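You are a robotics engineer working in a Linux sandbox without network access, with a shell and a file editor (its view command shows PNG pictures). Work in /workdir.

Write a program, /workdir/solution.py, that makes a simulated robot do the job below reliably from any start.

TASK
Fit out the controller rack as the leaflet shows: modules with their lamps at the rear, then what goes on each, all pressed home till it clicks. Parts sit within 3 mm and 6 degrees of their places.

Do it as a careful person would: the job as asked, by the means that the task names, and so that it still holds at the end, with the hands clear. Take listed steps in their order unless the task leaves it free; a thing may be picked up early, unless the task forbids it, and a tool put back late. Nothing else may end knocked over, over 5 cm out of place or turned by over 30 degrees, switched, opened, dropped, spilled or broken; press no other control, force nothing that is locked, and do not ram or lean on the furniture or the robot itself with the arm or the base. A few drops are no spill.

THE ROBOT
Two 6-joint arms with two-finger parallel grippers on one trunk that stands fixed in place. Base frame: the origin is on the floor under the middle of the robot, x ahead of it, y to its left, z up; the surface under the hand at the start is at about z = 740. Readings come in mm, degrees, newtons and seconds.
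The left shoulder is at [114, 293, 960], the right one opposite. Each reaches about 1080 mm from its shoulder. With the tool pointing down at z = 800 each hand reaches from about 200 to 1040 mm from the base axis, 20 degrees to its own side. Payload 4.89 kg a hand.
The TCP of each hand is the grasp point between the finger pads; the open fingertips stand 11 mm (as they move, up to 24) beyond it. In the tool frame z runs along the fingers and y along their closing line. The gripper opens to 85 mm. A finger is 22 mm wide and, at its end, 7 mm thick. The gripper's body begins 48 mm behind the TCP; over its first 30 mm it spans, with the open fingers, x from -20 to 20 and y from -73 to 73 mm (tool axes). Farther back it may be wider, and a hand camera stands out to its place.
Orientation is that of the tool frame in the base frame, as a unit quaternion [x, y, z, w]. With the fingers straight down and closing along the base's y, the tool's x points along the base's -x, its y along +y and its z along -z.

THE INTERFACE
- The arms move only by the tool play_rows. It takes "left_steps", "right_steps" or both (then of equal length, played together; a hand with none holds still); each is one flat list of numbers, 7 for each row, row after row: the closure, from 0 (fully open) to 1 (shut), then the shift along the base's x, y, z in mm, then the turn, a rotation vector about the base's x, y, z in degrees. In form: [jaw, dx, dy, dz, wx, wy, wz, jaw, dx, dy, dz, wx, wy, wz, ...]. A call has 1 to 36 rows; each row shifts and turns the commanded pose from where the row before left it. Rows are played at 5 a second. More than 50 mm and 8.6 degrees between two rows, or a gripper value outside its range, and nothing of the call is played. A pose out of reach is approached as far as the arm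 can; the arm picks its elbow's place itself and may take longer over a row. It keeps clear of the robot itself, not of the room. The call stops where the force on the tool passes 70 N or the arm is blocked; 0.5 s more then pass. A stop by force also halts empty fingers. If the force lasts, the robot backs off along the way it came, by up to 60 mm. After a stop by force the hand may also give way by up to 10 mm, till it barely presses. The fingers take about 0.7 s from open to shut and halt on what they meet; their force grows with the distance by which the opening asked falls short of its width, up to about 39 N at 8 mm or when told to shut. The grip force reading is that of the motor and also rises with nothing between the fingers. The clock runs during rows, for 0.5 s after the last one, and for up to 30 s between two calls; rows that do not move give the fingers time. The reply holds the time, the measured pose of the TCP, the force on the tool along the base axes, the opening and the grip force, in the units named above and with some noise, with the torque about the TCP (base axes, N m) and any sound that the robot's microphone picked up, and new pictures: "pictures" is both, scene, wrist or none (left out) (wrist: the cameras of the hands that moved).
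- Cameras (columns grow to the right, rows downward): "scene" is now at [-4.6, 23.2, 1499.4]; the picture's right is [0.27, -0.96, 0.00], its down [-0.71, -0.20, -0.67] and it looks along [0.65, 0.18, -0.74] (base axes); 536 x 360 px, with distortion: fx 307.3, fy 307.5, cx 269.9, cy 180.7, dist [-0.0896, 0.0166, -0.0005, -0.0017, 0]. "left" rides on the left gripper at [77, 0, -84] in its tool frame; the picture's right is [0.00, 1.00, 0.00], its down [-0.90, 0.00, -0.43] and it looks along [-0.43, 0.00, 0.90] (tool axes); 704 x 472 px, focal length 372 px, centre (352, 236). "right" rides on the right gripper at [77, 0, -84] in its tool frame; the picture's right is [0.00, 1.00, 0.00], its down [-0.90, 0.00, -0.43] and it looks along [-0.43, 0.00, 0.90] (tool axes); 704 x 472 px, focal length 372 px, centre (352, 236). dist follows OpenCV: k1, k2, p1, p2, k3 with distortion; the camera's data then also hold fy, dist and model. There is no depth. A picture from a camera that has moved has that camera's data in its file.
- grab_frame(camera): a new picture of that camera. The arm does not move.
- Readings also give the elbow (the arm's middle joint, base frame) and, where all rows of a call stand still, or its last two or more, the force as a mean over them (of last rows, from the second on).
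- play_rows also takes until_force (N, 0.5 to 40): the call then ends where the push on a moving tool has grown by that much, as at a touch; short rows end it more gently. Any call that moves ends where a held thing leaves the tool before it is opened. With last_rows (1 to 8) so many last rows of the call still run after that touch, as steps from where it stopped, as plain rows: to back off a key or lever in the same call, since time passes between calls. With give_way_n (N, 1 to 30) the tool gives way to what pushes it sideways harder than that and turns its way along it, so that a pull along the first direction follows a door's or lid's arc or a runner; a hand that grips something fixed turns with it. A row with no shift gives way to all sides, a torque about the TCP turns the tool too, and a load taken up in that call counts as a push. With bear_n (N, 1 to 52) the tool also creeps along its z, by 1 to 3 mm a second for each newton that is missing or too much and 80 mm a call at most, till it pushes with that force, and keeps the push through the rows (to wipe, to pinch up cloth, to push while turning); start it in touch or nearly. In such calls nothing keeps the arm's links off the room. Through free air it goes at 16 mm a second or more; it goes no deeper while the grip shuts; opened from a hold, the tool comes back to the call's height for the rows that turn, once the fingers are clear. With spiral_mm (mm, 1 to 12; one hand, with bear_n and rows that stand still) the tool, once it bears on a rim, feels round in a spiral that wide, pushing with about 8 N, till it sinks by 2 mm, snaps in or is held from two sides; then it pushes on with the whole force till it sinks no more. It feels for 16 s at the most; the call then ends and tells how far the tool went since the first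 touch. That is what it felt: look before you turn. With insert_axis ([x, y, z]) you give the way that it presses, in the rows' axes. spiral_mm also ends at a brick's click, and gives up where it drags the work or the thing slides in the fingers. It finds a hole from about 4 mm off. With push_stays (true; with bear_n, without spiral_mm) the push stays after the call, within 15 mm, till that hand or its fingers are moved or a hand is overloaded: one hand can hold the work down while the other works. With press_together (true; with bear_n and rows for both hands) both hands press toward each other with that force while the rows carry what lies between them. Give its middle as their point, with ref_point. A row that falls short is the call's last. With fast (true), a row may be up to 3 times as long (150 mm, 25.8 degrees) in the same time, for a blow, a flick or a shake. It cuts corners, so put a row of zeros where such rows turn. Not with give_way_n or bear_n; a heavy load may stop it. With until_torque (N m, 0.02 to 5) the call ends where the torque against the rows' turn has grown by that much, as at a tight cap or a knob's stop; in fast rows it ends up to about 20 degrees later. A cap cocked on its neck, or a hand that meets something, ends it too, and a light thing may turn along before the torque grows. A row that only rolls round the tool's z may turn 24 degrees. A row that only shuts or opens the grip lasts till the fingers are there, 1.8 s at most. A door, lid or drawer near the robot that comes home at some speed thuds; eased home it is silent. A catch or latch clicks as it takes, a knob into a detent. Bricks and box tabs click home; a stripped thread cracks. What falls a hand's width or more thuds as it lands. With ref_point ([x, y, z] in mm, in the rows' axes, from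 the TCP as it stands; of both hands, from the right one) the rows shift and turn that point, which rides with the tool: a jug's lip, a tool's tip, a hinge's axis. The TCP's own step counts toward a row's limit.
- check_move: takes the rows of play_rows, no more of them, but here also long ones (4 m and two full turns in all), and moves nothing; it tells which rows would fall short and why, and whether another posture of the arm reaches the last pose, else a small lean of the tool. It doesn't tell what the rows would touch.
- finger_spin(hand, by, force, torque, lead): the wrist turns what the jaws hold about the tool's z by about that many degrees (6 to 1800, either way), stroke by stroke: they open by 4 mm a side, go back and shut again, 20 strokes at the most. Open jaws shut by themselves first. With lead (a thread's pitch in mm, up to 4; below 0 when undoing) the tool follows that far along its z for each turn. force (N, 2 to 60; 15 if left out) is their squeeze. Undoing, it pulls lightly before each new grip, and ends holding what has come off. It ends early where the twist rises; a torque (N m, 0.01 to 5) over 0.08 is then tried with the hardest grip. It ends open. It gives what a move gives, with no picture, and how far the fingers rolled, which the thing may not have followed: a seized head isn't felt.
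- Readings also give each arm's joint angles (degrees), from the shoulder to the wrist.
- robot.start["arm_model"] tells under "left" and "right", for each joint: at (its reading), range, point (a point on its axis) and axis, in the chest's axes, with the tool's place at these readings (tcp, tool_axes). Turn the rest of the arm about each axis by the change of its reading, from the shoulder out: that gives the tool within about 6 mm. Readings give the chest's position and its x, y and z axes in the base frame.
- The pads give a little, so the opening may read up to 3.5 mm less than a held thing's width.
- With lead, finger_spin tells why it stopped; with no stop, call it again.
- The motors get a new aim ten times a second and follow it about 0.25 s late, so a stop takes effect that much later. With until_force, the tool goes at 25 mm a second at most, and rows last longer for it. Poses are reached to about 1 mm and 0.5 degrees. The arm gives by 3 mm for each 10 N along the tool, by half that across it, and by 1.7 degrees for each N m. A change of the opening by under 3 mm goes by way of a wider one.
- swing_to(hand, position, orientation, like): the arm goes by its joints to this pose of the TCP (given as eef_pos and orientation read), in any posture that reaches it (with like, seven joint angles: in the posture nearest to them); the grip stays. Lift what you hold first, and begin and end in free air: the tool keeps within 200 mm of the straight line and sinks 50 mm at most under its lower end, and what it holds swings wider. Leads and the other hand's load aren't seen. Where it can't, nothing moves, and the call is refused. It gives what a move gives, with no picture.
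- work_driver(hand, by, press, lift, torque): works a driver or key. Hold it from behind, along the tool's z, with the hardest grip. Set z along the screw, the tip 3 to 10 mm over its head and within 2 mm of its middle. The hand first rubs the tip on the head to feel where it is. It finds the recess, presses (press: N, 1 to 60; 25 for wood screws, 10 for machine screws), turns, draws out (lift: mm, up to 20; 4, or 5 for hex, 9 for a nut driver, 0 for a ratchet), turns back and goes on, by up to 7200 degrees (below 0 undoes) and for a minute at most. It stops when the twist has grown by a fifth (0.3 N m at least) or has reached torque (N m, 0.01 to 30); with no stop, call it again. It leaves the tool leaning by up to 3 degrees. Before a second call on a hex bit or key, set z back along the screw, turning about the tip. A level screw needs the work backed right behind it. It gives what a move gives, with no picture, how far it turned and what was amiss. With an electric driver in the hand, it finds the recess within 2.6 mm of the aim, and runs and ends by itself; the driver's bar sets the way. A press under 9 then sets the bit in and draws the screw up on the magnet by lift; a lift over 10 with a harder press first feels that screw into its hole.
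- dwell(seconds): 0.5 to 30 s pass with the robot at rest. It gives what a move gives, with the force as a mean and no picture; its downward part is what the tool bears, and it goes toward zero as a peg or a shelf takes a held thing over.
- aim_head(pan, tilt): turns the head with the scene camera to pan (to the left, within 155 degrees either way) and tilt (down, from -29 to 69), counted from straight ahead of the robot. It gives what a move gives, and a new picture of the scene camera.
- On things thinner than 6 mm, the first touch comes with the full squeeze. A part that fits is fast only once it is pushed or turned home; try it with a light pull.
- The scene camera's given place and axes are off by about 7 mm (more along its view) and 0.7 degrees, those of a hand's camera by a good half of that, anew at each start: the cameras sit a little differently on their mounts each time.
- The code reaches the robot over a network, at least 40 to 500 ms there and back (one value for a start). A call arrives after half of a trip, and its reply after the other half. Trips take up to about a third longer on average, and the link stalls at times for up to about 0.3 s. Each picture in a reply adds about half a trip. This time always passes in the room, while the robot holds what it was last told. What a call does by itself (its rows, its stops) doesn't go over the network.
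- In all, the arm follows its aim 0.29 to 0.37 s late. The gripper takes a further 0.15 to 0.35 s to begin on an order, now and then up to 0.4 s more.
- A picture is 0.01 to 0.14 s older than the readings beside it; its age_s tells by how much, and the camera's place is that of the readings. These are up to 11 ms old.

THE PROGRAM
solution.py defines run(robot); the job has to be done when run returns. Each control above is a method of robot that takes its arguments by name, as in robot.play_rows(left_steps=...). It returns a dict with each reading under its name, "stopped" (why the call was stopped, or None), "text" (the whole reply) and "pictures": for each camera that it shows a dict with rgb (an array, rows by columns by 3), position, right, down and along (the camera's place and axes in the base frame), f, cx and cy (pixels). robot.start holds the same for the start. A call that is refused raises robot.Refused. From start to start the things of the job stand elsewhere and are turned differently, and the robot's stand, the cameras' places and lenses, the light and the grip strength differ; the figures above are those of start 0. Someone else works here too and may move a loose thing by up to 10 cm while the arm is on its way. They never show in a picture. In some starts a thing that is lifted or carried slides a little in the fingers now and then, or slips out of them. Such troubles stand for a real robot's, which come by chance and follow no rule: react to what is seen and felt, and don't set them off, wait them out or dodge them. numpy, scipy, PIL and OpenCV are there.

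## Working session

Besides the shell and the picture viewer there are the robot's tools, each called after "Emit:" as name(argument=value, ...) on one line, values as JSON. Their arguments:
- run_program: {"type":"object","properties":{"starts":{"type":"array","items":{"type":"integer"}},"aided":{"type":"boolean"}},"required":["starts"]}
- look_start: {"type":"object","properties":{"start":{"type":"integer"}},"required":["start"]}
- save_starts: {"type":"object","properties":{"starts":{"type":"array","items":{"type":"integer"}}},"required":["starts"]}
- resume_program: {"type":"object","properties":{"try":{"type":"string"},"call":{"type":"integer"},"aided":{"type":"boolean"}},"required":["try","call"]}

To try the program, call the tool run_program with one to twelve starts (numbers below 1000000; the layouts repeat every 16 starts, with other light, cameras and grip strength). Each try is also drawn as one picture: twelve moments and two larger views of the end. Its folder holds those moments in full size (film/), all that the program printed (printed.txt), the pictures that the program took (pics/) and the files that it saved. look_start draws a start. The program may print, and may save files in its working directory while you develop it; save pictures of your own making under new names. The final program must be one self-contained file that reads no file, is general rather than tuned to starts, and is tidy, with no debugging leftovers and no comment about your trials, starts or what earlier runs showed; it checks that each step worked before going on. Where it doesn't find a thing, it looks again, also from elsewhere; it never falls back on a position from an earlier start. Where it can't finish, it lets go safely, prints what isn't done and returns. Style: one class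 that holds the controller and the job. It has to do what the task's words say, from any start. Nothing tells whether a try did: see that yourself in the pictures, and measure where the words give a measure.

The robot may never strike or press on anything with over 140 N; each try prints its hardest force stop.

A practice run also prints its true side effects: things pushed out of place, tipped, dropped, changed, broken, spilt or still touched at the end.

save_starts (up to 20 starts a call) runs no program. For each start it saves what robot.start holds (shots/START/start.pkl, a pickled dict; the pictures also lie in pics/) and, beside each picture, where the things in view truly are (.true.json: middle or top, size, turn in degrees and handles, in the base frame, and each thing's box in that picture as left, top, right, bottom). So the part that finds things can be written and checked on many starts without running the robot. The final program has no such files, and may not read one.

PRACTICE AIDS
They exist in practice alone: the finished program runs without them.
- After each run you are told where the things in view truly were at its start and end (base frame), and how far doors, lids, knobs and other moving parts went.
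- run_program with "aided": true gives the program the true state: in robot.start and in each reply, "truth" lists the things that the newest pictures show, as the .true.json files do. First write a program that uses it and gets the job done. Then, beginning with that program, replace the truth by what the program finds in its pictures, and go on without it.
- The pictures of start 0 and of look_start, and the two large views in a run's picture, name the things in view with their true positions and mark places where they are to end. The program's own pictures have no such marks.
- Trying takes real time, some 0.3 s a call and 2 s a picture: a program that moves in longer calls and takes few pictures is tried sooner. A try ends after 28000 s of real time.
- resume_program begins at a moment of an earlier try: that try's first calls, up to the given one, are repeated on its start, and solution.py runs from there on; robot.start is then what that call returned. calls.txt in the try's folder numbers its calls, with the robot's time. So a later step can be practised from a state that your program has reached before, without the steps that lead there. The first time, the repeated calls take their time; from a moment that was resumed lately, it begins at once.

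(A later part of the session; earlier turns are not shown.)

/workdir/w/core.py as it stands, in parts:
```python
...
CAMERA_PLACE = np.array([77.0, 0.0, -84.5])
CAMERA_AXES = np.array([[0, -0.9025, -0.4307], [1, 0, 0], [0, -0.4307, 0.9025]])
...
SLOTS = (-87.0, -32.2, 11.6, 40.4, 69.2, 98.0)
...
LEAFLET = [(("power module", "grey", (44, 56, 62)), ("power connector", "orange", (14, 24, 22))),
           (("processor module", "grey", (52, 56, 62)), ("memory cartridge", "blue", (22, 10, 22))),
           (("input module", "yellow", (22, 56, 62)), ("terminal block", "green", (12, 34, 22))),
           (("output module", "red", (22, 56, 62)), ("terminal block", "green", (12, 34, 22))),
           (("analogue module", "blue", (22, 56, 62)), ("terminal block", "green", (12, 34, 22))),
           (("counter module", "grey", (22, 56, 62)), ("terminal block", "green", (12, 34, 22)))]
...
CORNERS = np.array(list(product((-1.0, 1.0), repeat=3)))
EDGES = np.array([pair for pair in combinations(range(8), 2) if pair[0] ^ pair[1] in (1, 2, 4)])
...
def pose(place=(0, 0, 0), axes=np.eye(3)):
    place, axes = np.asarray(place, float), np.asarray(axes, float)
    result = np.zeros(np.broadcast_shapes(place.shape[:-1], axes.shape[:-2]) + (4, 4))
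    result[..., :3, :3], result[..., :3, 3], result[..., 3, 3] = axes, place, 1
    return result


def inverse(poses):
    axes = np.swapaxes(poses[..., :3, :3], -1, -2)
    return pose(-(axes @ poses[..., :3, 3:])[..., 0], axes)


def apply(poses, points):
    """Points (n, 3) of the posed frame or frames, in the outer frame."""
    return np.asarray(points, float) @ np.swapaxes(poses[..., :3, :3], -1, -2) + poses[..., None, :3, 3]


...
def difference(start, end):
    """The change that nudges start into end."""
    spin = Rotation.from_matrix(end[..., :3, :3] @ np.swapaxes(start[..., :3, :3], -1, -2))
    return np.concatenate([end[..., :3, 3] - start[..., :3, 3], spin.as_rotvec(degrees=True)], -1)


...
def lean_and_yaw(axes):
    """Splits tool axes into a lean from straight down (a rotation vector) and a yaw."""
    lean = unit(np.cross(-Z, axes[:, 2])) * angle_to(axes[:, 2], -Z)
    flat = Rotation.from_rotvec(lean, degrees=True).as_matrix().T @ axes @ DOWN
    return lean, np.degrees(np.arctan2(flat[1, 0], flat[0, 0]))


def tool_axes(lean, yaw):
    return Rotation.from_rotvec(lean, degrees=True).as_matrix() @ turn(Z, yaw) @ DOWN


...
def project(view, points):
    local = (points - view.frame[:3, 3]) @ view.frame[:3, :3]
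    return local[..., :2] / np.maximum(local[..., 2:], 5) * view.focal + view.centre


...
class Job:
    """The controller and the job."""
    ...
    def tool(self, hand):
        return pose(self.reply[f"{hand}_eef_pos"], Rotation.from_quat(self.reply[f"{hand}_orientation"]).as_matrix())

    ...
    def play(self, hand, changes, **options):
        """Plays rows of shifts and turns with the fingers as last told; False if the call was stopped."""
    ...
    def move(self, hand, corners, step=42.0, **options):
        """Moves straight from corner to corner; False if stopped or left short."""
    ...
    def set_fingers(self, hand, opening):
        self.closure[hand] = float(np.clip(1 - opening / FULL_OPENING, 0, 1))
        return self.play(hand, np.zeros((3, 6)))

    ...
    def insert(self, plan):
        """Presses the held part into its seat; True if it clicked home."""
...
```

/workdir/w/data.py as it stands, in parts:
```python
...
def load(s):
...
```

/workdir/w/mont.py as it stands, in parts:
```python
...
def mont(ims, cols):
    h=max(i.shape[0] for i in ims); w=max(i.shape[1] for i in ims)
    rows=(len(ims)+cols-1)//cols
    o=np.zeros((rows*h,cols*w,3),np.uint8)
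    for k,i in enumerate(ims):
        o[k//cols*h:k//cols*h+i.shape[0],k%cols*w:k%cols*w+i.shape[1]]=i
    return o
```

```bash
cd /workdir && grep -v "  fit \|  lower True\|  grip " runs/009_start0/trace.txt | sed 's/stopped in row [0-9]* (.... *hand): //; s/the force on the tool changed by as much/force/' | cut -c1-190 | head -120
```

```text
  41.5 c16 p8 calib right True 6 [595.1, -135.3, 739.3] -90.03 [1.3, -1.4, 3.1, 0.0, 0.0, 0.1, -0.1]
  68.9 c29 p14 calib left True 5 [594.8, -135.5, 739.1] -89.65 [2.0, 2.0, 0.5, 0.1, 0.4, -0.2, -1.0]
  90.8 c45 p22 surveyed t 94 []
 127.5 c49 p24 LOST processor module [645.0, 124.0, 778.0]
 139.7 c55 p27 surveyed t 2 []
 149.4 c59 p29 LOST processor module [645.0, 124.0, 778.0]
 161.2 c65 p32 surveyed t 2 []
 170.6 c69 p34 LOST processor module [645.0, 124.0, 779.0]
 182.4 c75 p37 surveyed t 3 []
 192.5 c79 p39 LOST processor module [645.0, 124.0, 779.0]
 204.7 c85 p42 surveyed t 3 []
 214.9 c89 p44 LOST processor module [645.0, 124.0, 778.0]
 227.1 c95 p47 surveyed t 3 []
 237.3 c99 p49 LOST processor module [645.0, 124.0, 779.0]
 249.6 c105 p52 surveyed t 3 []
 260.0 c109 p54 LOST processor module [644.0, 124.0, 779.0]
 272.3 c115 p57 surveyed t 3 []
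 282.5 c119 p59 LOST processor module [645.0, 124.0, 779.0]
 294.3 c125 p62 surveyed t 2 []
 303.9 c129 p64 LOST processor module [645.0, 124.0, 779.0]
 315.9 c135 p67 surveyed t 8 []
 331.3 c139 p69 LOST processor module [645.0, 124.0, 778.0]
 343.2 c145 p72 surveyed t 3 []
 353.2 c149 p74 LOST processor module [645.0, 124.0, 779.0]
 365.4 c155 p77 surveyed t 3 []
 375.4 c159 p79 LOST processor module [645.0, 124.0, 778.0]
 387.4 c165 p82 surveyed t 3 []
 397.3 c169 p84 LOST processor module [645.0, 124.0, 778.0]
 409.4 c175 p87 surveyed t 3 []
 419.3 c179 p89 LOST processor module [645.0, 124.0, 779.0]
 431.4 c185 p92 surveyed t 10 []
 449.1 c189 p94 plan t 0.8 processor module left HOME cost 3.2 w 52 open 68 rel 62 askew 0 tilt 0/0 at [0.0, 0.0, -6.0] target [595.0, -103.0, 794.0]
 462.7 c194 p95   pick True w 52.0
 481.0 c202 p96    ! {'until_force': 24} the force on the tool changed by as muc ['heard: snap'] [595.3, -103.0, 811.3] [0.4, -0.3, -1.2] 52.0
 481.0 c202 p96   press True {'feel': False} above 3.0
 486.3 c205 p96 transfer processor module SEATED
 494.6 c210 p98 plan t 0.5 input module left HOME cost 3.4 w 56 open 72 rel 66 askew 0 tilt 0/0 at [0.0, 0.0, 2.0] target [595.0, -147.0, 794.0]
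 508.6 c215 p99   pick True w 56.0
 525.5 c223 p100    ! {'until_force': 24} the force on the tool changed by as muc ['heard: snap'] [595.3, -146.3, 814.6] [-1.7, 0.0, 0.1] 56.0
 525.5 c223 p100   press True {'feel': False} above 0.2
 530.0 c226 p100 transfer input module SEATED
 540.0 c231 p102 plan t 0.4 output module left HOME cost 3.5 w 56 open 72 rel 66 askew 0 tilt 0/0 at [0.0, 0.0, 2.0] target [595.0, -176.0, 794.0]
 555.5 c236 p103   pick True w 56.1
 575.8 c244 p104    ! {'until_force': 24} the force on the tool changed by as muc ['heard: snap'] [595.5, -174.1, 814.5] [-0.9, 1.1, -0.1] 56.1
 575.8 c244 p104   press True {'feel': False} above 0.0
 580.3 c247 p104 transfer output module SEATED
 589.6 c252 p106 plan t 0.6 analogue module left HOME cost 3.5 w 56 open 72 rel 66 askew 0 tilt 1/0 at [0.0, 0.0, 2.0] target [595.0, -205.0, 794.0]
 600.2 c257 p107   pick True w 56.2
 619.2 c263 p108    ! {'until_force': 24} the force on the tool changed by as muc ['heard: snap'] [595.9, -202.5, 818.0] [-0.8, 1.1, 0.6] 56.2
 619.2 c263 p108   press True {'feel': False} above 0.2
 624.2 c266 p108 transfer analogue module SEATED
 633.3 c271 p110 plan t 0.3 counter module left HOME cost 3.5 w 56 open 72 rel 66 askew 0 tilt 1/0 at [0.0, 0.0, 2.0] target [595.0, -233.0, 794.0]
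 645.8 c276 p111   pick True w 56.1
 668.4 c284 p112    ! {'until_force': 24} the force on the tool changed by as muc ['heard: snap'] [595.2, -236.6, 822.8] [-0.6, 1.1, 0.6] 56.1
 668.4 c284 p112   press True {'feel': False} above 2.3
 672.9 c287 p112 transfer counter module SEATED
 683.1 c292 p114 plan t 1.9 terminal block left HOME cost 3.4 w 12 open 28 rel 22 askew 0 tilt 1/0 at [0.0, 0.0, -0.0] target [591.0, -147.0, 836.0]
 699.0 c297 p115   pick True w 12.2
 715.1 c305 p116    ! {'until_force': 24} the force on the tool changed by as muc ['heard: snap'] [590.3, -146.8, 859.1] [-2.7, 0.7, 0.9] 12.2
 715.1 c305 p116   press True {'feel': False} above -0.0
 719.6 c308 p116 transfer terminal block SEATED
 729.8 c313 p118 plan t 1.2 terminal block left HOME cost 5.0 w 34 open 50 rel 44 askew 15 tilt 15/15 at [-6.0, 0.0, 1.0] target [591.0, -176.0, 836.0]
 743.4 c318 p119   pick True w 34.0
 762.4 c326 p120    ! {'until_force': 24} the force on the tool changed by as muc ['heard: snap'] [590.2, -174.8, 858.7] [-2.3, -0.7, 1.7] 34.0
 762.4 c326 p120   press True {'feel': False} above -0.4
 767.3 c329 p120 transfer terminal block SEATED
 777.7 c334 p122 plan t 3.9 terminal block left bench cost 9.9 w 34 open 50 rel 44 askew 60 tilt 30/60 at [-1.0, 0.0, 0.0] target [432.0, -40.0, 750.0]
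 795.7 c339 p123   pick True w 34.1
 808.6 c342 p123   TRAVEL FAILED left [411.0, -40.0, 782.0] [0.3, 0.3, -26.9, 0.2, 0.3, -0.0]
 811.0 c344 p123   TRAVEL FAILED left [411.0, -40.0, 777.0] [-0.2, 0.7, -33.4, 0.0, 0.0, 0.0]
 813.5 c346 p123   TRAVEL FAILED left [379.0, 23.0, 777.0] [-19.4, 39.0, -33.6, -0.1, -0.2, -0.1]
 816.0 c348 p123   TRAVEL FAILED left [412.0, -112.0, 777.0] [7.6, -52.5, -30.2, -0.0, -0.0, -0.0]
 818.5 c350 p123   TRAVEL FAILED left [379.0, 95.0, 777.0] [-16.6, 98.5, -33.9, -0.0, -0.0, -0.0]
 821.3 c352 p123   TRAVEL FAILED left [380.0, -177.0, 777.0] [-6.7, -77.5, -23.9, -0.0, -0.0, -0.0]
 826.9 c356 p123 LOST terminal block [346.0, -99.0, 854.0]
 826.9 c356 p123 transfer terminal block not seated
 844.3 c363 p126 surveyed t 2 []
 852.4 c367 p128 plan t 2.8 terminal block left HOME cost 4.2 w 34 open 50 rel 44 askew 0 tilt 1/0 at [0.0, 0.0, -2.0] target [591.0, -205.0, 836.0]
 867.9 c372 p129   pick True w 34.0
 883.3 c378 p130    ! {'until_force': 6} force [] [591.3, -198.7, 862.5] [0.6, -0.2, 1.7] 34.0
 883.3 c378 p130   lower False [-0.21, -0.07, 6.89, -0.3, 0.15, 0.09]
 890.4 c383 p131    ! {'bear_n': 26, 'spiral_mm': 4, 'insert_axis': [0, 0, -1]} it sank and bears again, or is held from ['heard: snap'] [590.8, -203.1, 856.2] [-1.2, -0.7, 0.4] 34.0
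 890.4 c383 p131   press True {'feel': True} above 3.3
 894.9 c386 p131 transfer terminal block SEATED
 906.0 c391 p133 plan t 2.3 terminal block left HOME cost 4.2 w 34 open 50 rel 44 askew 0 tilt 0/0 at [0.0, 0.0, -2.0] target [591.0, -233.0, 836.0]
 919.9 c396 p134   pick True w 34.0
 931.1 c401 p135    ! {'until_force': 6} force [] [591.9, -225.4, 863.1] [0.3, 0.0, 1.7] 34.0
 931.1 c401 p135   lower False [0.14, 0.48, 9.3, -0.09, 0.03, 0.23]
 935.8 c405 p136    ! {'until_force': 6} force [] [592.3, -220.2, 857.0] [0.0, -0.5, 2.4] 34.0
 935.8 c405 p136   lower False [0.51, 0.37, 12.96, 0.18, -0.25, 0.27]
 940.1 c409 p137    ! {'until_force': 6} force [] [591.7, -223.6, 857.6] [-0.1, 0.6, 2.3] 34.0
 940.1 c409 p137   lower False [-0.15, -0.04, 8.02, -0.14, 0.08, -0.11]
 944.3 c413 p138    ! {'until_force': 6} force [] [592.2, -228.2, 863.6] [-0.5, 0.5, 1.6] 34.0
 944.3 c413 p138   lower False [0.48, -0.6, 7.66, 0.04, 0.22, -0.08]
 951.6 c417 p138    ! {'until_force': 3} force [] [432.1, -34.9, 770.2] [-0.1, 0.2, 1.9] 34.0
 956.1 c420 p138 LOST terminal block [434.0, -33.0, 857.0]
 956.1 c420 p138 transfer terminal block not seated
 967.9 c427 p141 surveyed t 2 []
 978.4 c431 p143 plan t 2.6 terminal block left HOME cost 4.2 w 34 open 50 rel 44 askew 0 tilt 1/0 at [0.0, 0.0, -2.0] target [591.0, -233.0, 836.0]
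 987.8 c434 p144 LOST terminal block [431.0, -37.0, 751.0]
 987.8 c434 p144   pick False w 50.5
 987.8 c434 p144 transfer terminal block not seated
1004.0 c442 p147 surveyed t 2 []
1014.4 c446 p149 plan t 2.5 terminal block left HOME cost 4.2 w 34 open 50 rel 44 askew 0 tilt 1/0 at [0.0, 0.0, -2.0] target [591.0, -233.0, 836.0]
1028.1 c451 p150   pick True w 34.1
1041.0 c458 p151    ! {'until_force': 24} the force on the tool changed by as muc [] [591.2, -237.8, 865.8] [-0.6, 1.1, 1.3] 34.1
1041.0 c458 p151   press False {'feel': False} above 7.5
1045.4 c462 p152   lower False [-1.05, 4.83, 6.37, -3.25, 0.16, -0.04]
1056.2 c469 p153    ! {'bear_n': 26, 'spiral_mm': 4, 'insert_axis': [0, 0, -1]} it sank and bears again, or is held from [] [590.5, -247.9, 859.3] [-0.5, 0.9, 2.6] 34.1
1058.3 c470 p153   press False {'feel': True} above -3.4
1084.9 c478 p154   press False {'feel': True} above -3.9
1094.5 c485 p154    ! {'until_force': 3} the force on the tool changed by as muc [] [588.7, -242.0, 865.9] [0.6, -0.5, -0.5] 34.1
1096.5 c486 p154    ! {}  ['heard: thud'] [588.6, -242.0, 866.2] [-0.1, 0.6, -0.3] 46.6
1097.7 c487 p154 LOST terminal block [588.0, -251.0, 901.0]
1097.7 c487 p154 transfer terminal block not seated
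1100.1 c488 p154   TRAVEL FAILED left [561.0, -297.0, 950.0] [-26.6, -46.8, 49.0, -14.6, 4.8, -27.7]
1100.1 c488 p154   TRAVEL FAILED left [550.0, -289.0, 950.0] [-37.8, -38.2, 49.0, -14.0, 6.8, -42.6]
1112.3 c494 p157 surveyed t 4 []
1119.2 c498 p159 plan t 2.7 terminal block right bench cost 4.6 w 22 open 38 rel 32 askew 90 tilt 0/0 at [1.0, 0.0, 0.0] target [432.0, -40.0, 745.0]
1140.2 c504 p160   pick True w 22.0
```

```bash
cd /workdir && cat w/mont.py && cat > w/rl.py <<'EOF'
import sys,time,pickle,glob,os; sys.path.insert(0,'/workdir/w')
exec(compile(open('/workdir/w/core.py').read(),'/workdir/w/core.py','exec'))
from mont import mont
def load_run(run):
    D=pickle.load(open(f'/workdir/runs/{run}/log.pkl','rb')); pics=[]
    for i,(n,k,r) in enumerate(D['log']):
        for c,p in r['pictures'].items():
            p['file']=f'/workdir/runs/{run}/pics/{i+1:03d}_{c}.png'; p['call']=i+1; p['cam']=c; p['truth']=r.get('truth'); pics.append(p)
    D['pics']=pics
    return D
def rgb_of(p):
    im=cv2.imread(p['file'])[...,::-1].copy(); assert int(im.sum())==p['sum'],p['file']; return im
def draw(v,boxes,col=(255,255,255),im=None):
    im=np.clip(v.rgb,0,255).astype(np.uint8) if im is None else im
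    for F,h in boxes:
        uv=np.clip(project(v,apply(F,CORNERS*h)),-3000,3000)
        for a,b in EDGES: cv2.line(im,tuple((uv[a]*16).astype(int)),tuple((uv[b]*16).astype(int)),col,1,cv2.LINE_AA,4)
    return im
EOF
ls runs/009_start2/pics | wc -l; ls runs/009_start2/pics | tail -4; python - <<'EOF'
import sys; sys.path.insert(0,'/workdir/w')
from rl import *
D=load_run('009_start2')
print([(p['call'],p['cam']) for p in D['pics'][:6]], [(p['call'],p['cam']) for p in D['pics'][-3:]])
F=[r['left_mean force'] for n,k,r in D['log'] if 'left_mean force' in r and n=='play_rows' and 'left_steps' in k]
print(np.array(F[:24]).T)
S=[r['right_force'] for n,k,r in D['log'][30:200] if 'right_force' in r]; print(np.mean(S,0),np.std(S,0))
S=[r['right_mean force'] for n,k,r in D['log'][30:250] if 'right_mean force' in r]; print(len(S),np.mean(S,0),np.std(S,0))
print(D['log'][77][2]['text'])
EOF
```

```text
import cv2, numpy as np, sys
def mont(ims, cols):
    h=max(i.shape[0] for i in ims); w=max(i.shape[1] for i in ims)
    rows=(len(ims)+cols-1)//cols
    o=np.zeros((rows*h,cols*w,3),np.uint8)
    for k,i in enumerate(ims):
        o[k//cols*h:k//cols*h+i.shape[0],k%cols*w:k%cols*w+i.shape[1]]=i
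    return o
362
848_left.json
848_left.png
854_left.json
854_left.png
[(3, 'right'), (4, 'scene'), (6, 'right'), (8, 'right'), (10, 'right'), (12, 'right')] [(786, 'left'), (789, 'left'), (794, 'left')]
[[ 0.14 -0.06  0.16 -0.18 -0.06  0.29 -0.51  1.73  0.32  0.02 -0.16 -0.16
   0.06  0.2   0.37 -0.31 -0.09  0.06  0.07  0.02  0.2  -0.28 -0.1  -0.06]
 [ 0.06 -0.02  0.12  0.01 -0.13 -0.02  0.32 -0.93 -0.02  0.22  0.05  0.01
   0.04  0.18  0.    0.27 -0.06 -0.33 -0.06  0.02  0.03  0.06 -0.14 -0.02]
 [ 0.08 -0.01  0.07  0.06 -0.07 -0.02  8.29 -0.04  0.12  0.22 -0.17  0.26
  -0.1  -0.13 -0.18  1.85  0.18 -0.09 -0.02 -0.27  0.08  0.69  0.15 -0.02]]
[-0.02903226 -0.01612903 -0.00967742] [0.51646662 0.45620933 0.51656735]
37 [ 0.02594595 -0.02864865  0.02108108] [0.12728898 0.10793297 0.16078832]
clock: 202.4
left_eef_pos: [695.6, -48.2, 808.5]
left_orientation: [0.0, 1.0, 0.003, 0.005]
left_force: [-2.0, 4.0, 19.1]
left_torque: [0.1, 0.06, 0.0]
left_grip_width: 43.9
left_grasp_force: 19.9
left_joint angles: [26.8, 50.7, 0.0, 66.6, 117.6, 90.6, 26.7]
left_elbow: [350.2, 266.7, 1226.1]
right_eef_pos: [391.1, -449.1, 1100.1]
right_orientation: [0.002, 1.0, -0.003, -0.001]
right_force: [0.6, 0.6, 0.5]
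right_torque: [0.02, 0.0, 0.0]
right_grip_width: 85.2
right_grasp_force: 0.1
right_joint angles: [-28.6, -26.1, 0.0, 116.1, 90.0, 90.3, -28.3]
right_elbow: [-100.3, -323.0, 1341.4]
left joints allow a turn about the tool's z of: [200.0, -140.0]
chest position: [-0.4, -0.0, 960.2]
chest axes: [[1.0, 0.0, 0.0005], [0.0, 1.0, -0.0001], [-0.0005, 0.0001, 1.0]]
head pan, tilt: [19.9, 45.0]
heard: snap
```

```bash
cd /workdir && python - <<'EOF'
s=open('w/rl.py').read()
s=s.replace("""    D['pics']=pics""","""    files=[f for f in sorted(glob.glob(f'/workdir/runs/{run}/pics/*.png'),key=lambda f:int(os.path.basename(f).split('_')[0])) if not os.path.basename(f).startswith('000')]
    assert len(files)==len(pics),(len(files),len(pics))
    for p,f in zip(pics,files): p['file']=f
    D['pics']=pics""")
open('w/rl.py','w').write(s)
EOF
python - <<'EOF'
import sys; sys.path.insert(0,'/workdir/w')
from rl import *
D=load_run('009_start2'); D0=load_run('009_start0')
ims=[]
for d,k in [(D,76),(D,80),(D,118),(D,164),(D,178),(D0,173),(D0,179),(D0,229)]:
    im=rgb_of(d['pics'][k-1]); ims.append(cv2.resize(im[215:395,252:452],None,fx=2,fy=2,interpolation=cv2.INTER_CUBIC))
for d,k in [(D,38),(D,43),(D0,96),(D0,112)]:
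    im=rgb_of(d['pics'][k-1]); ims.append(im[112:472,152:552])
cv2.imwrite('/tmp/a.png',mont(ims,4)[...,::-1])
cv2.imwrite('/tmp/b.png',mont([rgb_of(D0['pics'][k]) for k in (22,23)],2)[...,::-1])
EOF
```

```text
(no output)
```

View /tmp/a.png

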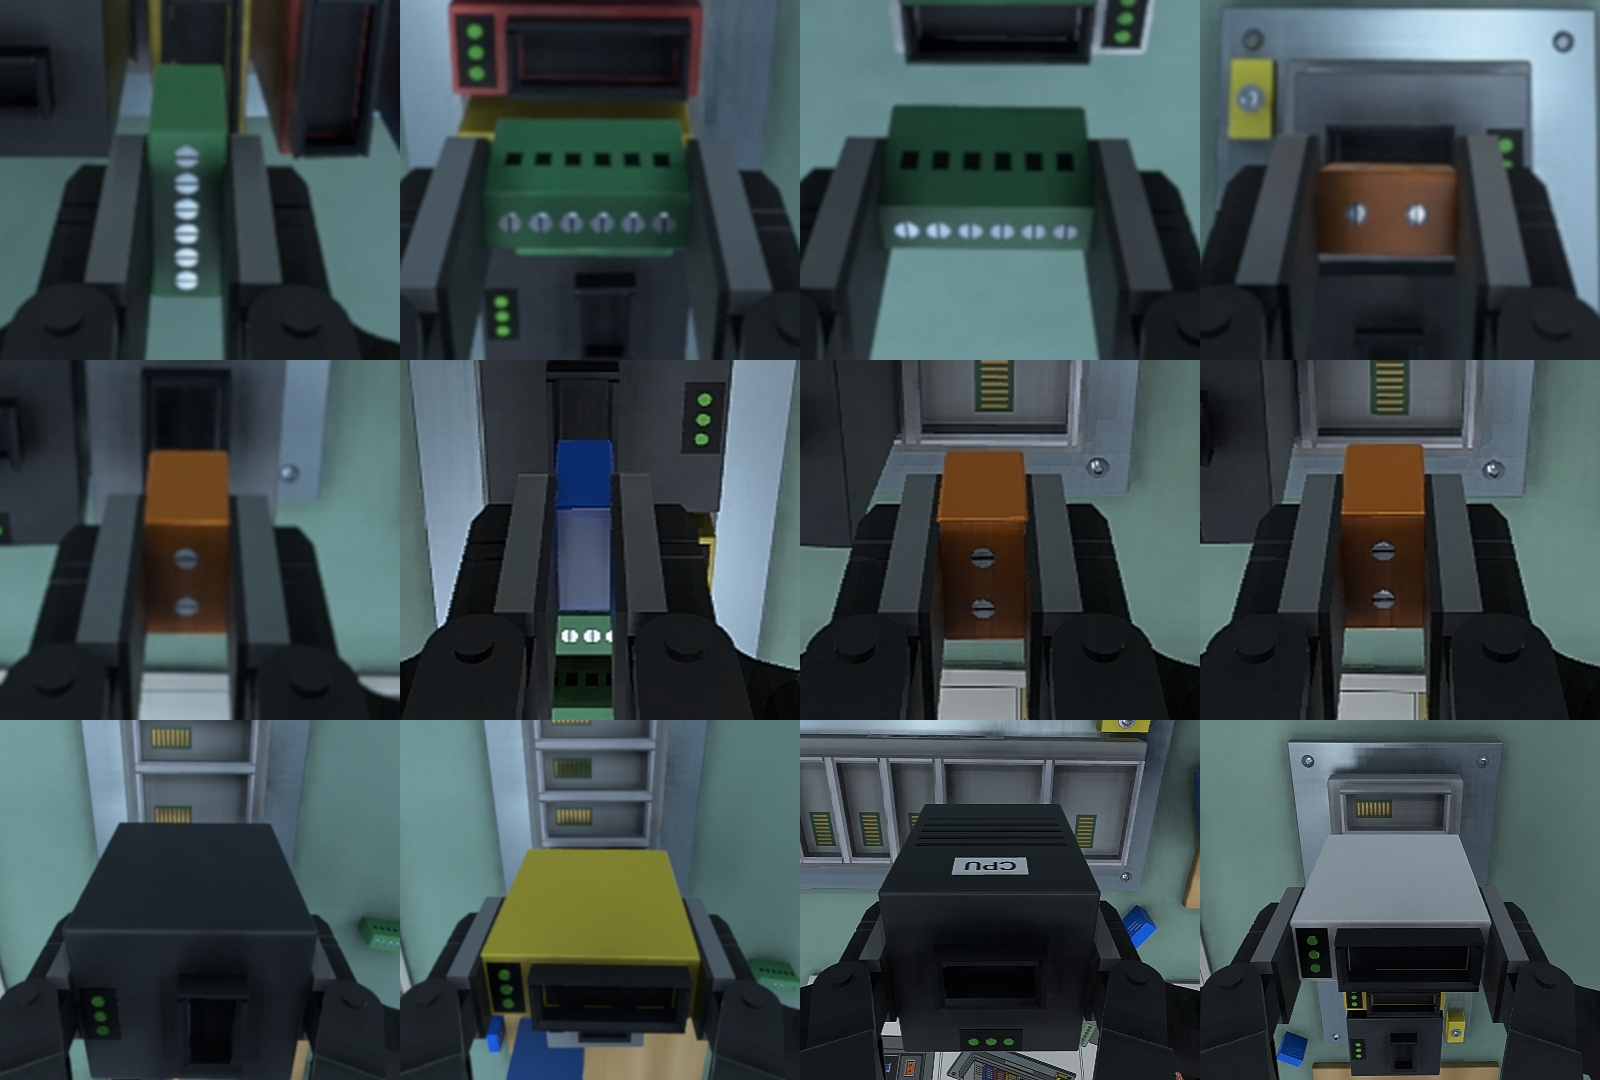

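View /tmp/b.png

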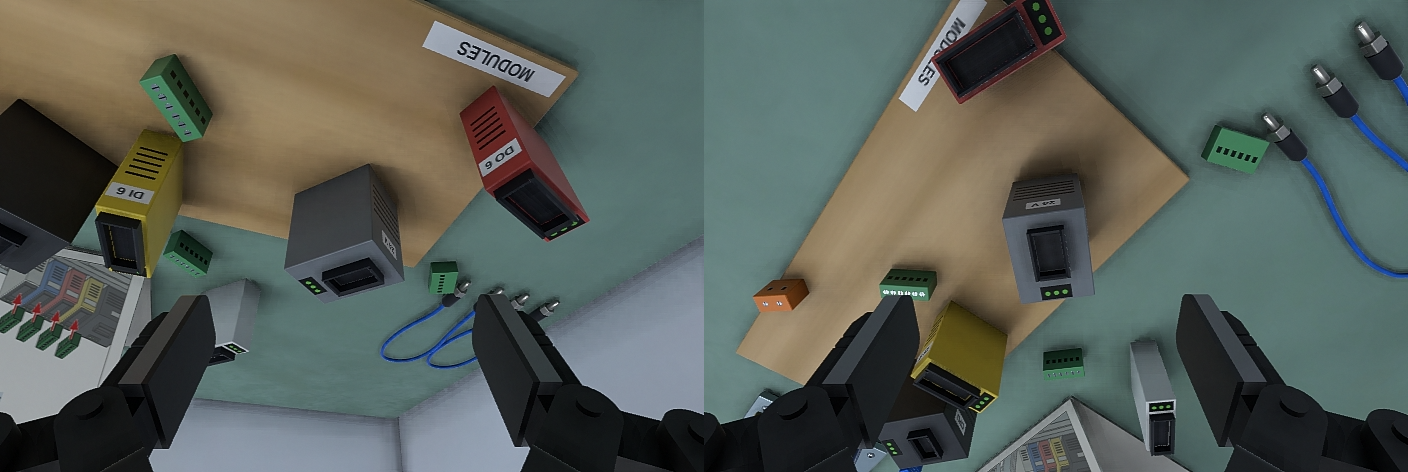

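```bash
cd /workdir && head -3 runs/009_start2/calls.txt | cut -c1-200; awk '$0 ~ /71[0-9]\.[0-9]/' runs/009_start2/calls.txt | cut -c1-160 | head -12; python - <<'EOF'
import sys; sys.path.insert(0,'/workdir/w')
from rl import *
D=load_run('009_start2')
for i in range(298,304):
    n,k,r=D['log'][i]; print(i+1,n,r.get('clock'),r.get('left_eef_pos'),r.get('left_orientation'))
p=D['pics'][79]; print(p['file'],[ (t['name'],t['centre'],t['yaw'],t['tilt']) for t in p['truth']])
EOF
```

```text
1 18.0 s play_rows
2 19.7 s play_rows
3 20.0 s grab_frame
300 710.6 s play_rows
301 714.8 s play_rows
302 715.0 s grab_frame
303 716.6 s play_rows
304 718.9 s play_rows
701 1711.1 s play_rows
702 1711.4 s grab_frame
703 1715.0 s play_rows
704 1715.2 s grab_frame
299 play_rows 709.3 [576.1, 160.3, 775.0] [-0.21, 0.978, 0.005, 0.013]
300 play_rows 710.6 [576.3, 159.5, 797.1] [-0.21, 0.978, 0.005, 0.013]
301 play_rows 714.8 [691.8, -174.8, 891.1] [-0.706, 0.708, -0.001, -0.003]
302 grab_frame None None None
303 play_rows 716.6 [691.5, -172.2, 890.9] [-0.706, 0.708, 0.003, -0.001]
304 play_rows 718.9 [690.6, -171.4, 868.4] [0.71, -0.705, 0.003, -0.002]
/workdir/runs/009_start2/pics/343_left.png [('power module', [695.0, -48.0, 798.0], -90.0, 0), ('processor module', [694.0, -103.0, 799.0], -90.0, 2), ('input module', [695.0, -147.0, 798.0], -90.0, 1), ('output module', [695.0, -178.0, 799.0], -90.0, 4), ('analogue module', [695.0, -206.0, 799.0], -90.0, 4), ('counter module', [695.0, -233.0, 798.0], -90.0, 0), ('memory cartridge', [782.0, 58.0, 751.0], -89.0, 0), ('terminal block', [556.0, -7.0, 751.0], -100.0, 0), ('terminal block', [521.0, 287.0, 751.0], -40.0, 0), ('terminal block', [692.0, -174.0, 867.0], 90.0, 2), ('terminal block', [691.0, -147.0, 837.0], -90.0, 1), ('controller rack',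 [695.0, -135.0, 756.0], -90.0, 0), ('controller leaflet', [944.0, -13.0, 873.0], -91.0, 0), ('hose plug', [798.0, -472.0, 746.0], -90.0, 90), ('hose plug', [798.0, -508.0, 746.0], 90.0, 90), ('hose plug', [798.0, -537.0, 746.0], -90.0, 90)]
```

```bash
cd /workdir && cat > w/hist.py <<'EOF'
import sys; sys.path.insert(0,'/workdir/w')
from rl import *
for run in sys.argv[1:]:
    D=load_run(run); rack=[t for t in D['start']['truth'] if t['name']=='controller rack'][0]['centre']; print(run,rack)
    for x,(m,_) in zip(SLOTS,LEAFLET):
        last=None; out=[]
        for p in D['pics']:
            for t in p['truth'] or []:
                if t['name']==m[0] and abs(t['centre'][1]-rack[1]+x)<12 and abs(t['centre'][0]-rack[0])<12 and t['centre'][2]<806:
                    s=(round(t['centre'][0]-rack[0]),round(t['centre'][1]-rack[1]+x,1),int(t['centre'][2]),t['tilt'])
                    if s!=last: out.append('c%d %s'%(p['call'],s)); last=s
        print('  ',m[0][:6],' '.join(out[:7]))
EOF
python w/hist.py 009_start0 009_start2 009_start3; grep -n "press \|pop" runs/009_start3/trace.txt | cut -c1-150 | head -30
```

```text
009_start0 [595.0, -135.0, 756.0]
   power  
   proces c208 (0, -0.2, 798, 0) c584 (0, -1.2, 799, 1) c595 (0, -2.2, 800, 4) c620 (0, -0.2, 798, 0) c680 (0, 1.8, 800, 4) c694 (0, 1.8, 800, 3) c726 (0, 0.8, 799, 1)
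   input  c229 (0, -0.4, 798, 1) c290 (0, -0.4, 798, 0)
   output c250 (0, -0.6, 798, 1) c332 (0, 0.4, 798, 1) c389 (0, 0.4, 798, 0) c1020 (0, -0.6, 798, 0)
   analog c269 (1, 0.2, 798, 1) c389 (0, 0.2, 798, 1) c472 (0, 0.2, 798, 0)
   counte c290 (0, -3.0, 799, 5) c411 (0, -4.0, 799, 8) c423 (0, -4.0, 799, 7) c460 (0, -3.0, 799, 5) c560 (0, -1.0, 798, 2) c1020 (0, -1.0, 798, 1)
009_start2 [695.0, -135.0, 756.0]
   power  c85 (0, 0.0, 798, 0) c732 (1, -1.0, 799, 2) c740 (0, 0.0, 798, 0)
   proces c111 (-1, -0.2, 799, 2) c568 (0, 2.8, 800, 4) c592 (0, 1.8, 800, 4)
   input  c132 (0, -1.4, 798, 3) c292 (0, -0.4, 798, 1) c545 (0, -0.4, 798, 0) c568 (0, 5.6, 799, 11) c592 (0, 5.6, 799, 10) c608 (0, 4.6, 799, 9) c654 (0, 4.6, 800, 9)
   output c208 (0, -2.6, 799, 4) c306 (0, -1.6, 799, 4) c326 (0, -2.6, 799, 4) c354 (0, -1.6, 799, 4) c390 (0, 0.4, 798, 0) c397 (-1, 0.4, 799, 2) c405 (2, -0.6, 800, 4)
   analog c229 (0, -1.8, 799, 4) c310 (0, -1.8, 799, 3) c468 (0, -0.8, 798, 2) c486 (0, 1.2, 798, 2) c500 (1, 2.2, 799, 5)
   counte c272 (0, 0.0, 798, 0) c494 (-1, 0.0, 798, 1) c500 (0, 0.0, 798, 0) c515 (0, -1.0, 798, 2) c539 (0, 0.0, 798, 0) c545 (-2, 0.0, 799, 3) c552 (0, 0.0, 798, 0)
009_start3 [595.0, -85.0, 756.0]
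   power  c68 (0, 0.0, 798, 1) c117 (1, 0.0, 798, 1)
   proces 
   input  c274 (0, -0.4, 798, 1) c336 (0, -0.4, 798, 0) c410 (0, 0.6, 798, 0) c421 (-3, 0.6, 800, 5) c790 (-4, -1.4, 802, 8) c796 (-4, -4.4, 802, 11)
   output c294 (1, -0.6, 798, 1) c442 (0, -0.6, 798, 1)
   analog c315 (0, 0.2, 798, 0) c464 (0, -1.8, 799, 4) c472 (0, -1.8, 799, 5) c483 (0, -3.8, 799, 7) c575 (0, -2.8, 799, 5) c583 (0, 1.2, 798, 2) c591 (1, 0.2, 798, 1)
   counte c336 (0, 0.0, 798, 0)
22: 150.2 c62 p26   press True {'feel': False} above -0.5
31: 201.1 c83 p30   press False {'feel': False} above 4.6
36: 219.2 c91 p31   press False {'feel': True} above 4.8
41: 238.9 c99 p32   press False {'feel': True} above 4.8
46: 261.3 c107 p33   press False {'feel': True} above 4.2
97: 622.7 c268 p105   press True {'feel': False} above 0.5
105: 669.0 c288 p109   press True {'feel': False} above 0.1
113: 713.9 c309 p113   press True {'feel': False} above 0.2
121: 761.7 c330 p117   press True {'feel': False} above -0.2
150: 937.7 c408 p135   press False {'feel': False} above 4.4
154: 956.9 c415 p136   press True {'feel': True} above 3.4
162:1001.4 c436 p140   press True {'feel': False} above -2.3
173:1073.3 c462 p145   press False {'feel': True} above 1.2
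178:1090.9 c470 p146   press False {'feel': True} above -4.9
183:1104.5 c476 p147   press False {'feel': True} above -5.2
225:1287.1 c573 p162   press False {'feel': False} above 0.0
228:1316.5 c581 p163   press False {'feel': True} above 1.6
232:1343.8 c589 p164   press False {'feel': True} above 2.5
235:1368.0 c595 p165   press False {'feel': True} above 5.7
247:1437.9 c626 p172   press True {'feel': False} above -0.5
255:1482.9 c647 p176   press True {'feel': False} above -0.7
262:1530.5 c668 p180   press False {'feel': False} above -21.4
266:1563.7 c676 p181   press False {'feel': True} above -61.7
270:1596.5 c684 p182   press False {'feel': True} above -58.2
274:1629.4 c692 p183   press False {'feel': True} above -63.1
285:1693.2 c724 p190   press False {'feel': False} above -21.6
289:1726.4 c732 p191   press False {'feel': True} above -62.2
293:1760.0 c740 p192   press False {'feel': True} above -64.4
297:1793.3 c748 p193   press False {'feel': True} above -62.8
308:1864.1 c780 p200   press False {'feel': False} above -21.1
```

```bash
cd /workdir && cat > w/x1.py <<'EOF'

def run(robot):
    j = Job(robot); h = 'left'; j.hand = h; j.closure[h] = 1.0
    j.reply = robot.dwell(seconds=0.5)
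    def truth(name):
        r = robot.grab_frame(camera=h); p = r['pictures'][h]
        axes = np.transpose([p['right'], p['down'], p['along']]); T = pose(p['position'], axes) @ inverse(pose(CAMERA_PLACE, CAMERA_AXES))
        print('   truth', [(t['centre'], t['tilt']) for t in r['truth'] if t['name'] == name], 'cam tool - eef', np.round(T[:3, 3] - j.tool(h)[:3, 3], 1))
    def show(tag=''):
        t = j.tool(h); print(tag, np.round(t[:3, 3], 1), np.round(difference(goal, t)[3:], 1), j.reply.get(h + '_mean force'), j.reply['stopped'] or '', j.heard); j.heard = ''
    t = j.tool(h); axes = tool_axes(np.zeros(3), round(lean_and_yaw(t[:3, :3])[1] / 90) * 90.)
    print(np.round(axes).tolist())
    goal = pose([695, -175.4 + 1.2 * -axes[1, 0] + 1.0, 817 + 11], axes)
    truth('output module')
    j.move(h, [pose(20 * Z) @ goal]); show('over'); j.move(h, [goal]); show('low'); truth('output module')
    for k in range(20):
        j.play(h, [[0, 0, -1, 0, 0, 0]] + [[0] * 6] * 3); snap = 'snap' in j.heard; show(k)
        if snap: break
    truth('output module')
    for k in range(5):
        j.play(h, [[0, 0, 1, 0, 0, 0]] + [[0] * 6] * 3); show('up')
        if j.reply[h + '_mean force'][2] < 2: break
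    truth('output module')
    for d in [1] * 4 + [-1] * 8 + [1] * 4:
        j.play(h, [[0, d * .75, 0, 0, 0, 0]] + [[0] * 6] * 3); show('y%+d' % d)
    j.set_fingers(h, 66); j.move(h, [pose(50 * Z) @ j.tool(h)]); truth('output module')
EOF
cat w/core.py w/x1.py > solution.py; sed -n '195,198p' runs/009_start2/calls.txt
```

```text
195 472.6 s play_rows
196 474.7 s play_rows
197 474.9 s grab_frame
198 476.6 s play_rows
```

Emit:
resume_program(try="009_start2", call=197, aided=true)

```text
start 2: the program ran to its end; ended at 568 s after 51 calls; force stops 0; side effects: none; picture: runs/010_start2/film.png
truly, at the start (base frame, mm): power module middle [866.0, 359.0, 774.0], turned 146.0 degrees; processor module middle [733.0, 121.0, 782.0], turned -90.0 degrees; input module middle [774.0, 195.0, 782.0], turned -105.0 degrees; output module middle [660.0, 447.0, 751.0], turned 96.0 degrees; analogue module middle [733.0, 54.0, 782.0], turned -90.0 degrees; counter module middle [916.0, 271.0, 774.0], turned 107.0 degrees; power connector middle [656.0, 513.0, 751.0], turned -127.0 degrees; terminal block middle [556.0, -7.0, 751.0], turned -100.0 degrees; terminal block middle [521.0, 287.0, 751.0], turned -40.0 degrees; terminal block middle [577.0, 162.0, 751.0], turned 24.0 degrees; terminal block middle [622.0, 186.0, 759.0], turned 85.0 degrees; controller rack middle [695.0, -135.0, 756.0], turned -90.0 degrees; module board middle [685.0, 210.0, 744.0], turned -90.0 degrees; controller leaflet middle [944.0, -13.0, 873.0], turned -91.0 degrees
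truly, at the end (base frame, mm): power module middle [695.0, -48.0, 798.0], turned -90.0 degrees; processor module middle [695.0, -103.0, 798.0], turned -90.0 degrees; input module middle [695.0, -149.0, 799.0], turned -90.0 degrees; output module middle [695.0, -177.0, 802.0], turned -90.0 degrees; analogue module middle [733.0, 54.0, 782.0], turned -90.0 degrees; power connector middle [656.0, 513.0, 751.0], turned -127.0 degrees; memory cartridge middle [782.0, 58.0, 751.0], turned -89.0 degrees; terminal block middle [556.0, -7.0, 751.0], turned -100.0 degrees; controller rack middle [695.0, -135.0, 756.0], turned -90.0 degrees; controller leaflet middle [944.0, -13.0, 873.0], turned -91.0 degrees; hose plug middle [798.0, -472.0, 746.0], turned -90.0 degrees; hose plug middle [1022.0, -293.0, 746.0], turned 0.0 degrees; hose plug middle [798.0, -508.0, 746.0], turned 90.0 degrees; hose plug middle [798.0, -537.0, 746.0], turned -90.0 degrees; air hose middle [901.0, -490.0, 743.0]; module board middle [685.0, 210.0, 744.0], turned -90.0 degrees
5.6 -173.3  822.5] [-0.2  0.  -0.2] [0.19, -0.16, -0.56]  
7 [ 695.7 -173.2  821.8] [-0.2  0.  -0.3] [-0.03, 0.27, -0.07]  
8 [ 695.7 -173.2  821.7] [-0.2  0.  -0.3] [-0.02, 0.54, 0.11]  
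9 [ 695.3 -172.9  821.3] [ 0.   0.  -0.3] [0.94, 1.77, 2.91]  
10 [ 695.5 -172.9  821.1] [ 0.1  0.1 -0.3] [-1.12, 3.15, 3.71]  
11 [ 695.6 -172.8  821. ] [ 0.1  0.1 -0.3] [-1.68, 3.75, 5.61]  
12 [ 695.8 -172.7  820.8] [ 0.2  0.1 -0.3] [-2.1, 3.9, 7.58]  
13 [ 695.8 -172.6  820.7] [ 0.2 -0.  -0.3] [-0.49, 4.48, 8.93]  
14 [ 695.7 -172.6  820.6] [ 0.2 -0.  -0.3] [-0.61, 4.42, 9.03]  
15 [ 695.9 -172.9  820.6] [ 0.3 -0.  -0.2] [-4.53, 7.04, 11.39]  
16 [ 695.8 -172.9  820.4] [ 0.2 -0.1 -0.2] [-4.17, 4.99, 13.04]  
17 [ 695.3 -173.2  818.4] [ 0.3 -0.  -0.3] [-3.78, 4.17, 11.64]  
18 [ 695.3 -173.6  818.1] [ 0.2 -0.1 -0.3] [-3.69, 3.9, 12.57]  
19 [ 695.4 -173.9  818. ] [ 0.2 -0.  -0.3] [-4.79, 2.66, 14.57]  
   truth [([695.0, -177.0, 802.0], 2)] cam tool - eef [ 0.1 -0.4  0.2]
up [ 695.4 -174.   818. ] [ 0.2 -0.  -0.3] [-4.85, 2.59, 13.3]  
up [ 695.4 -174.   818. ] [ 0.2 -0.  -0.3] [-4.35, 2.12, 11.32]  
up [ 695.4 -174.   817.9] [ 0.1  0.1 -0.3] [-3.96, 1.93, 9.78]  
up [ 695.4 -174.   817.9] [ 0.1  0.1 -0.3] [-3.45, 1.18, 8.08]  
up [ 695.4 -174.   817.9] [ 0.1  0.1 -0.3] [-3.49, 1.07, 6.21]  
   truth [([695.0, -177.0, 802.0], 2)] cam tool - eef [ 0.2 -0.3  0.2]
y+1 [ 695.4 -174.   817.9] [ 0.1  0.1 -0.3] [-2.96, 1.2, 5.95]  
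y+1 [ 695.4 -173.8  817.8] [-0.1 -0.1 -0.3] [-1.28, -1.61, 3.94]  
y+1 [ 695.3 -173.5  817.8] [-0.3  0.  -0.3] [-0.46, -3.95, 4.64]  
y+1 [ 695.3 -173.5  817.8] [-0.3  0.  -0.3] [-2.24, -4.56, 4.46]  
y-1 [ 695.2 -173.4  817.8] [-0.3  0.  -0.3] [-0.19, -5.0, 2.55]  
y-1 [ 695.3 -173.6  817.8] [-0.2  0.  -0.3] [-1.74, -2.07, 5.09]  
y-1 [ 695.3 -173.6  817.8] [-0.2  0.  -0.3] [-1.48, -2.03, 5.14]  
y-1 [ 695.2 -173.8  817.8] [-0.  -0.2 -0.3] [-1.05, 0.66, 5.99]  
y-1 [ 695.3 -174.1  817.8] [ 0.3 -0.  -0.2] [-2.34, 3.33, 6.06]  
y-1 [ 695.3 -174.2  817.7] [ 0.4  0.1 -0.2] [-2.14, 3.66, 6.2]  
y-1 [ 695.4 -174.4  817.7] [ 0.6  0.1 -0.2] [-3.4, 5.82, 6.38]  
y-1 [ 695.3 -174.7  817.4] [ 0.7  0.1 -0.3] [-4.31, 7.79, 6.54]  
y+1 [ 695.4 -174.8  817.3] [ 0.7  0.1 -0.2] [-4.29, 6.71, 6.52]  
y+1 [ 695.4 -174.9  817.3] [ 0.6  0.1 -0.2] [-3.09, 5.97, 6.57]  
y+1 [ 695.3 -174.8  817.3] [ 0.4  0.1 -0.2] [-1.59, 2.96, 4.45]  
y+1 [ 695.2 -174.5  817.3] [ 0.2 -0.  -0.2] [-0.35, 1.07, 4.13]  
   truth [([695.0, -177.0, 802.0], 3)] cam tool - eef [ 0.  -0.6  0.3]
```

```bash
cd /workdir && head -14 runs/010_start2/printed.txt; python - <<'EOF'
import sys; sys.path.insert(0,'/workdir/w')
from rl import *
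import glob
fs=sorted(glob.glob('runs/010_start2/pics/*left.png')); print(fs[-6:])
cv2.imwrite('/tmp/a.png',mont([cv2.imread(f) for f in fs[-4:]],2))
EOF
```

```text
[[-0.0, -1.0, 0.0], [-1.0, 0.0, 0.0], [0.0, 0.0, -1.0]]
   truth [([697.0, -180.0, 871.0], 1)] cam tool - eef [ 0.  -0.6  0.4]
over [ 695.  -173.8  846.5] [-0.2  0.   0.3] None  
low [ 695.1 -173.2  829.6] [-0.2  0.  -0.2] None  
   truth [([695.0, -177.0, 813.0], 2)] cam tool - eef [ 0.2 -0.6  0.5]
0 [ 695.2 -173.3  828.5] [-0.2  0.  -0.2] [-0.09, 0.1, -0.33]  
1 [ 695.1 -173.4  827.3] [-0.2  0.  -0.2] [0.19, 0.19, -0.43]  
2 [ 695.7 -173.6  826.2] [-0.2  0.  -0.2] [0.0, 0.08, -0.47]  
3 [ 695.7 -173.5  826.2] [-0.2  0.  -0.2] [0.02, -0.1, -0.82]  
4 [ 695.8 -173.1  825. ] [-0.2  0.  -0.2] [0.08, 0.09, -0.45]  
5 [ 695.8 -173.4  824. ] [-0.2  0.  -0.2] [0.16, -0.14, -0.59]  
6 [ 695.6 -173.3  822.5] [-0.2  0.  -0.2] [0.19, -0.16, -0.56]  
7 [ 695.7 -173.2  821.8] [-0.2  0.  -0.3] [-0.03, 0.27, -0.07]  
8 [ 695.7 -173.2  821.7] [-0.2  0.  -0.3] [-0.02, 0.54, 0.11]  
['runs/010_start2/pics/232_left.png', 'runs/010_start2/pics/234_left.png', 'runs/010_start2/pics/237_left.png', 'runs/010_start2/pics/260_left.png', 'runs/010_start2/pics/266_left.png', 'runs/010_start2/pics/286_left.png']
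```

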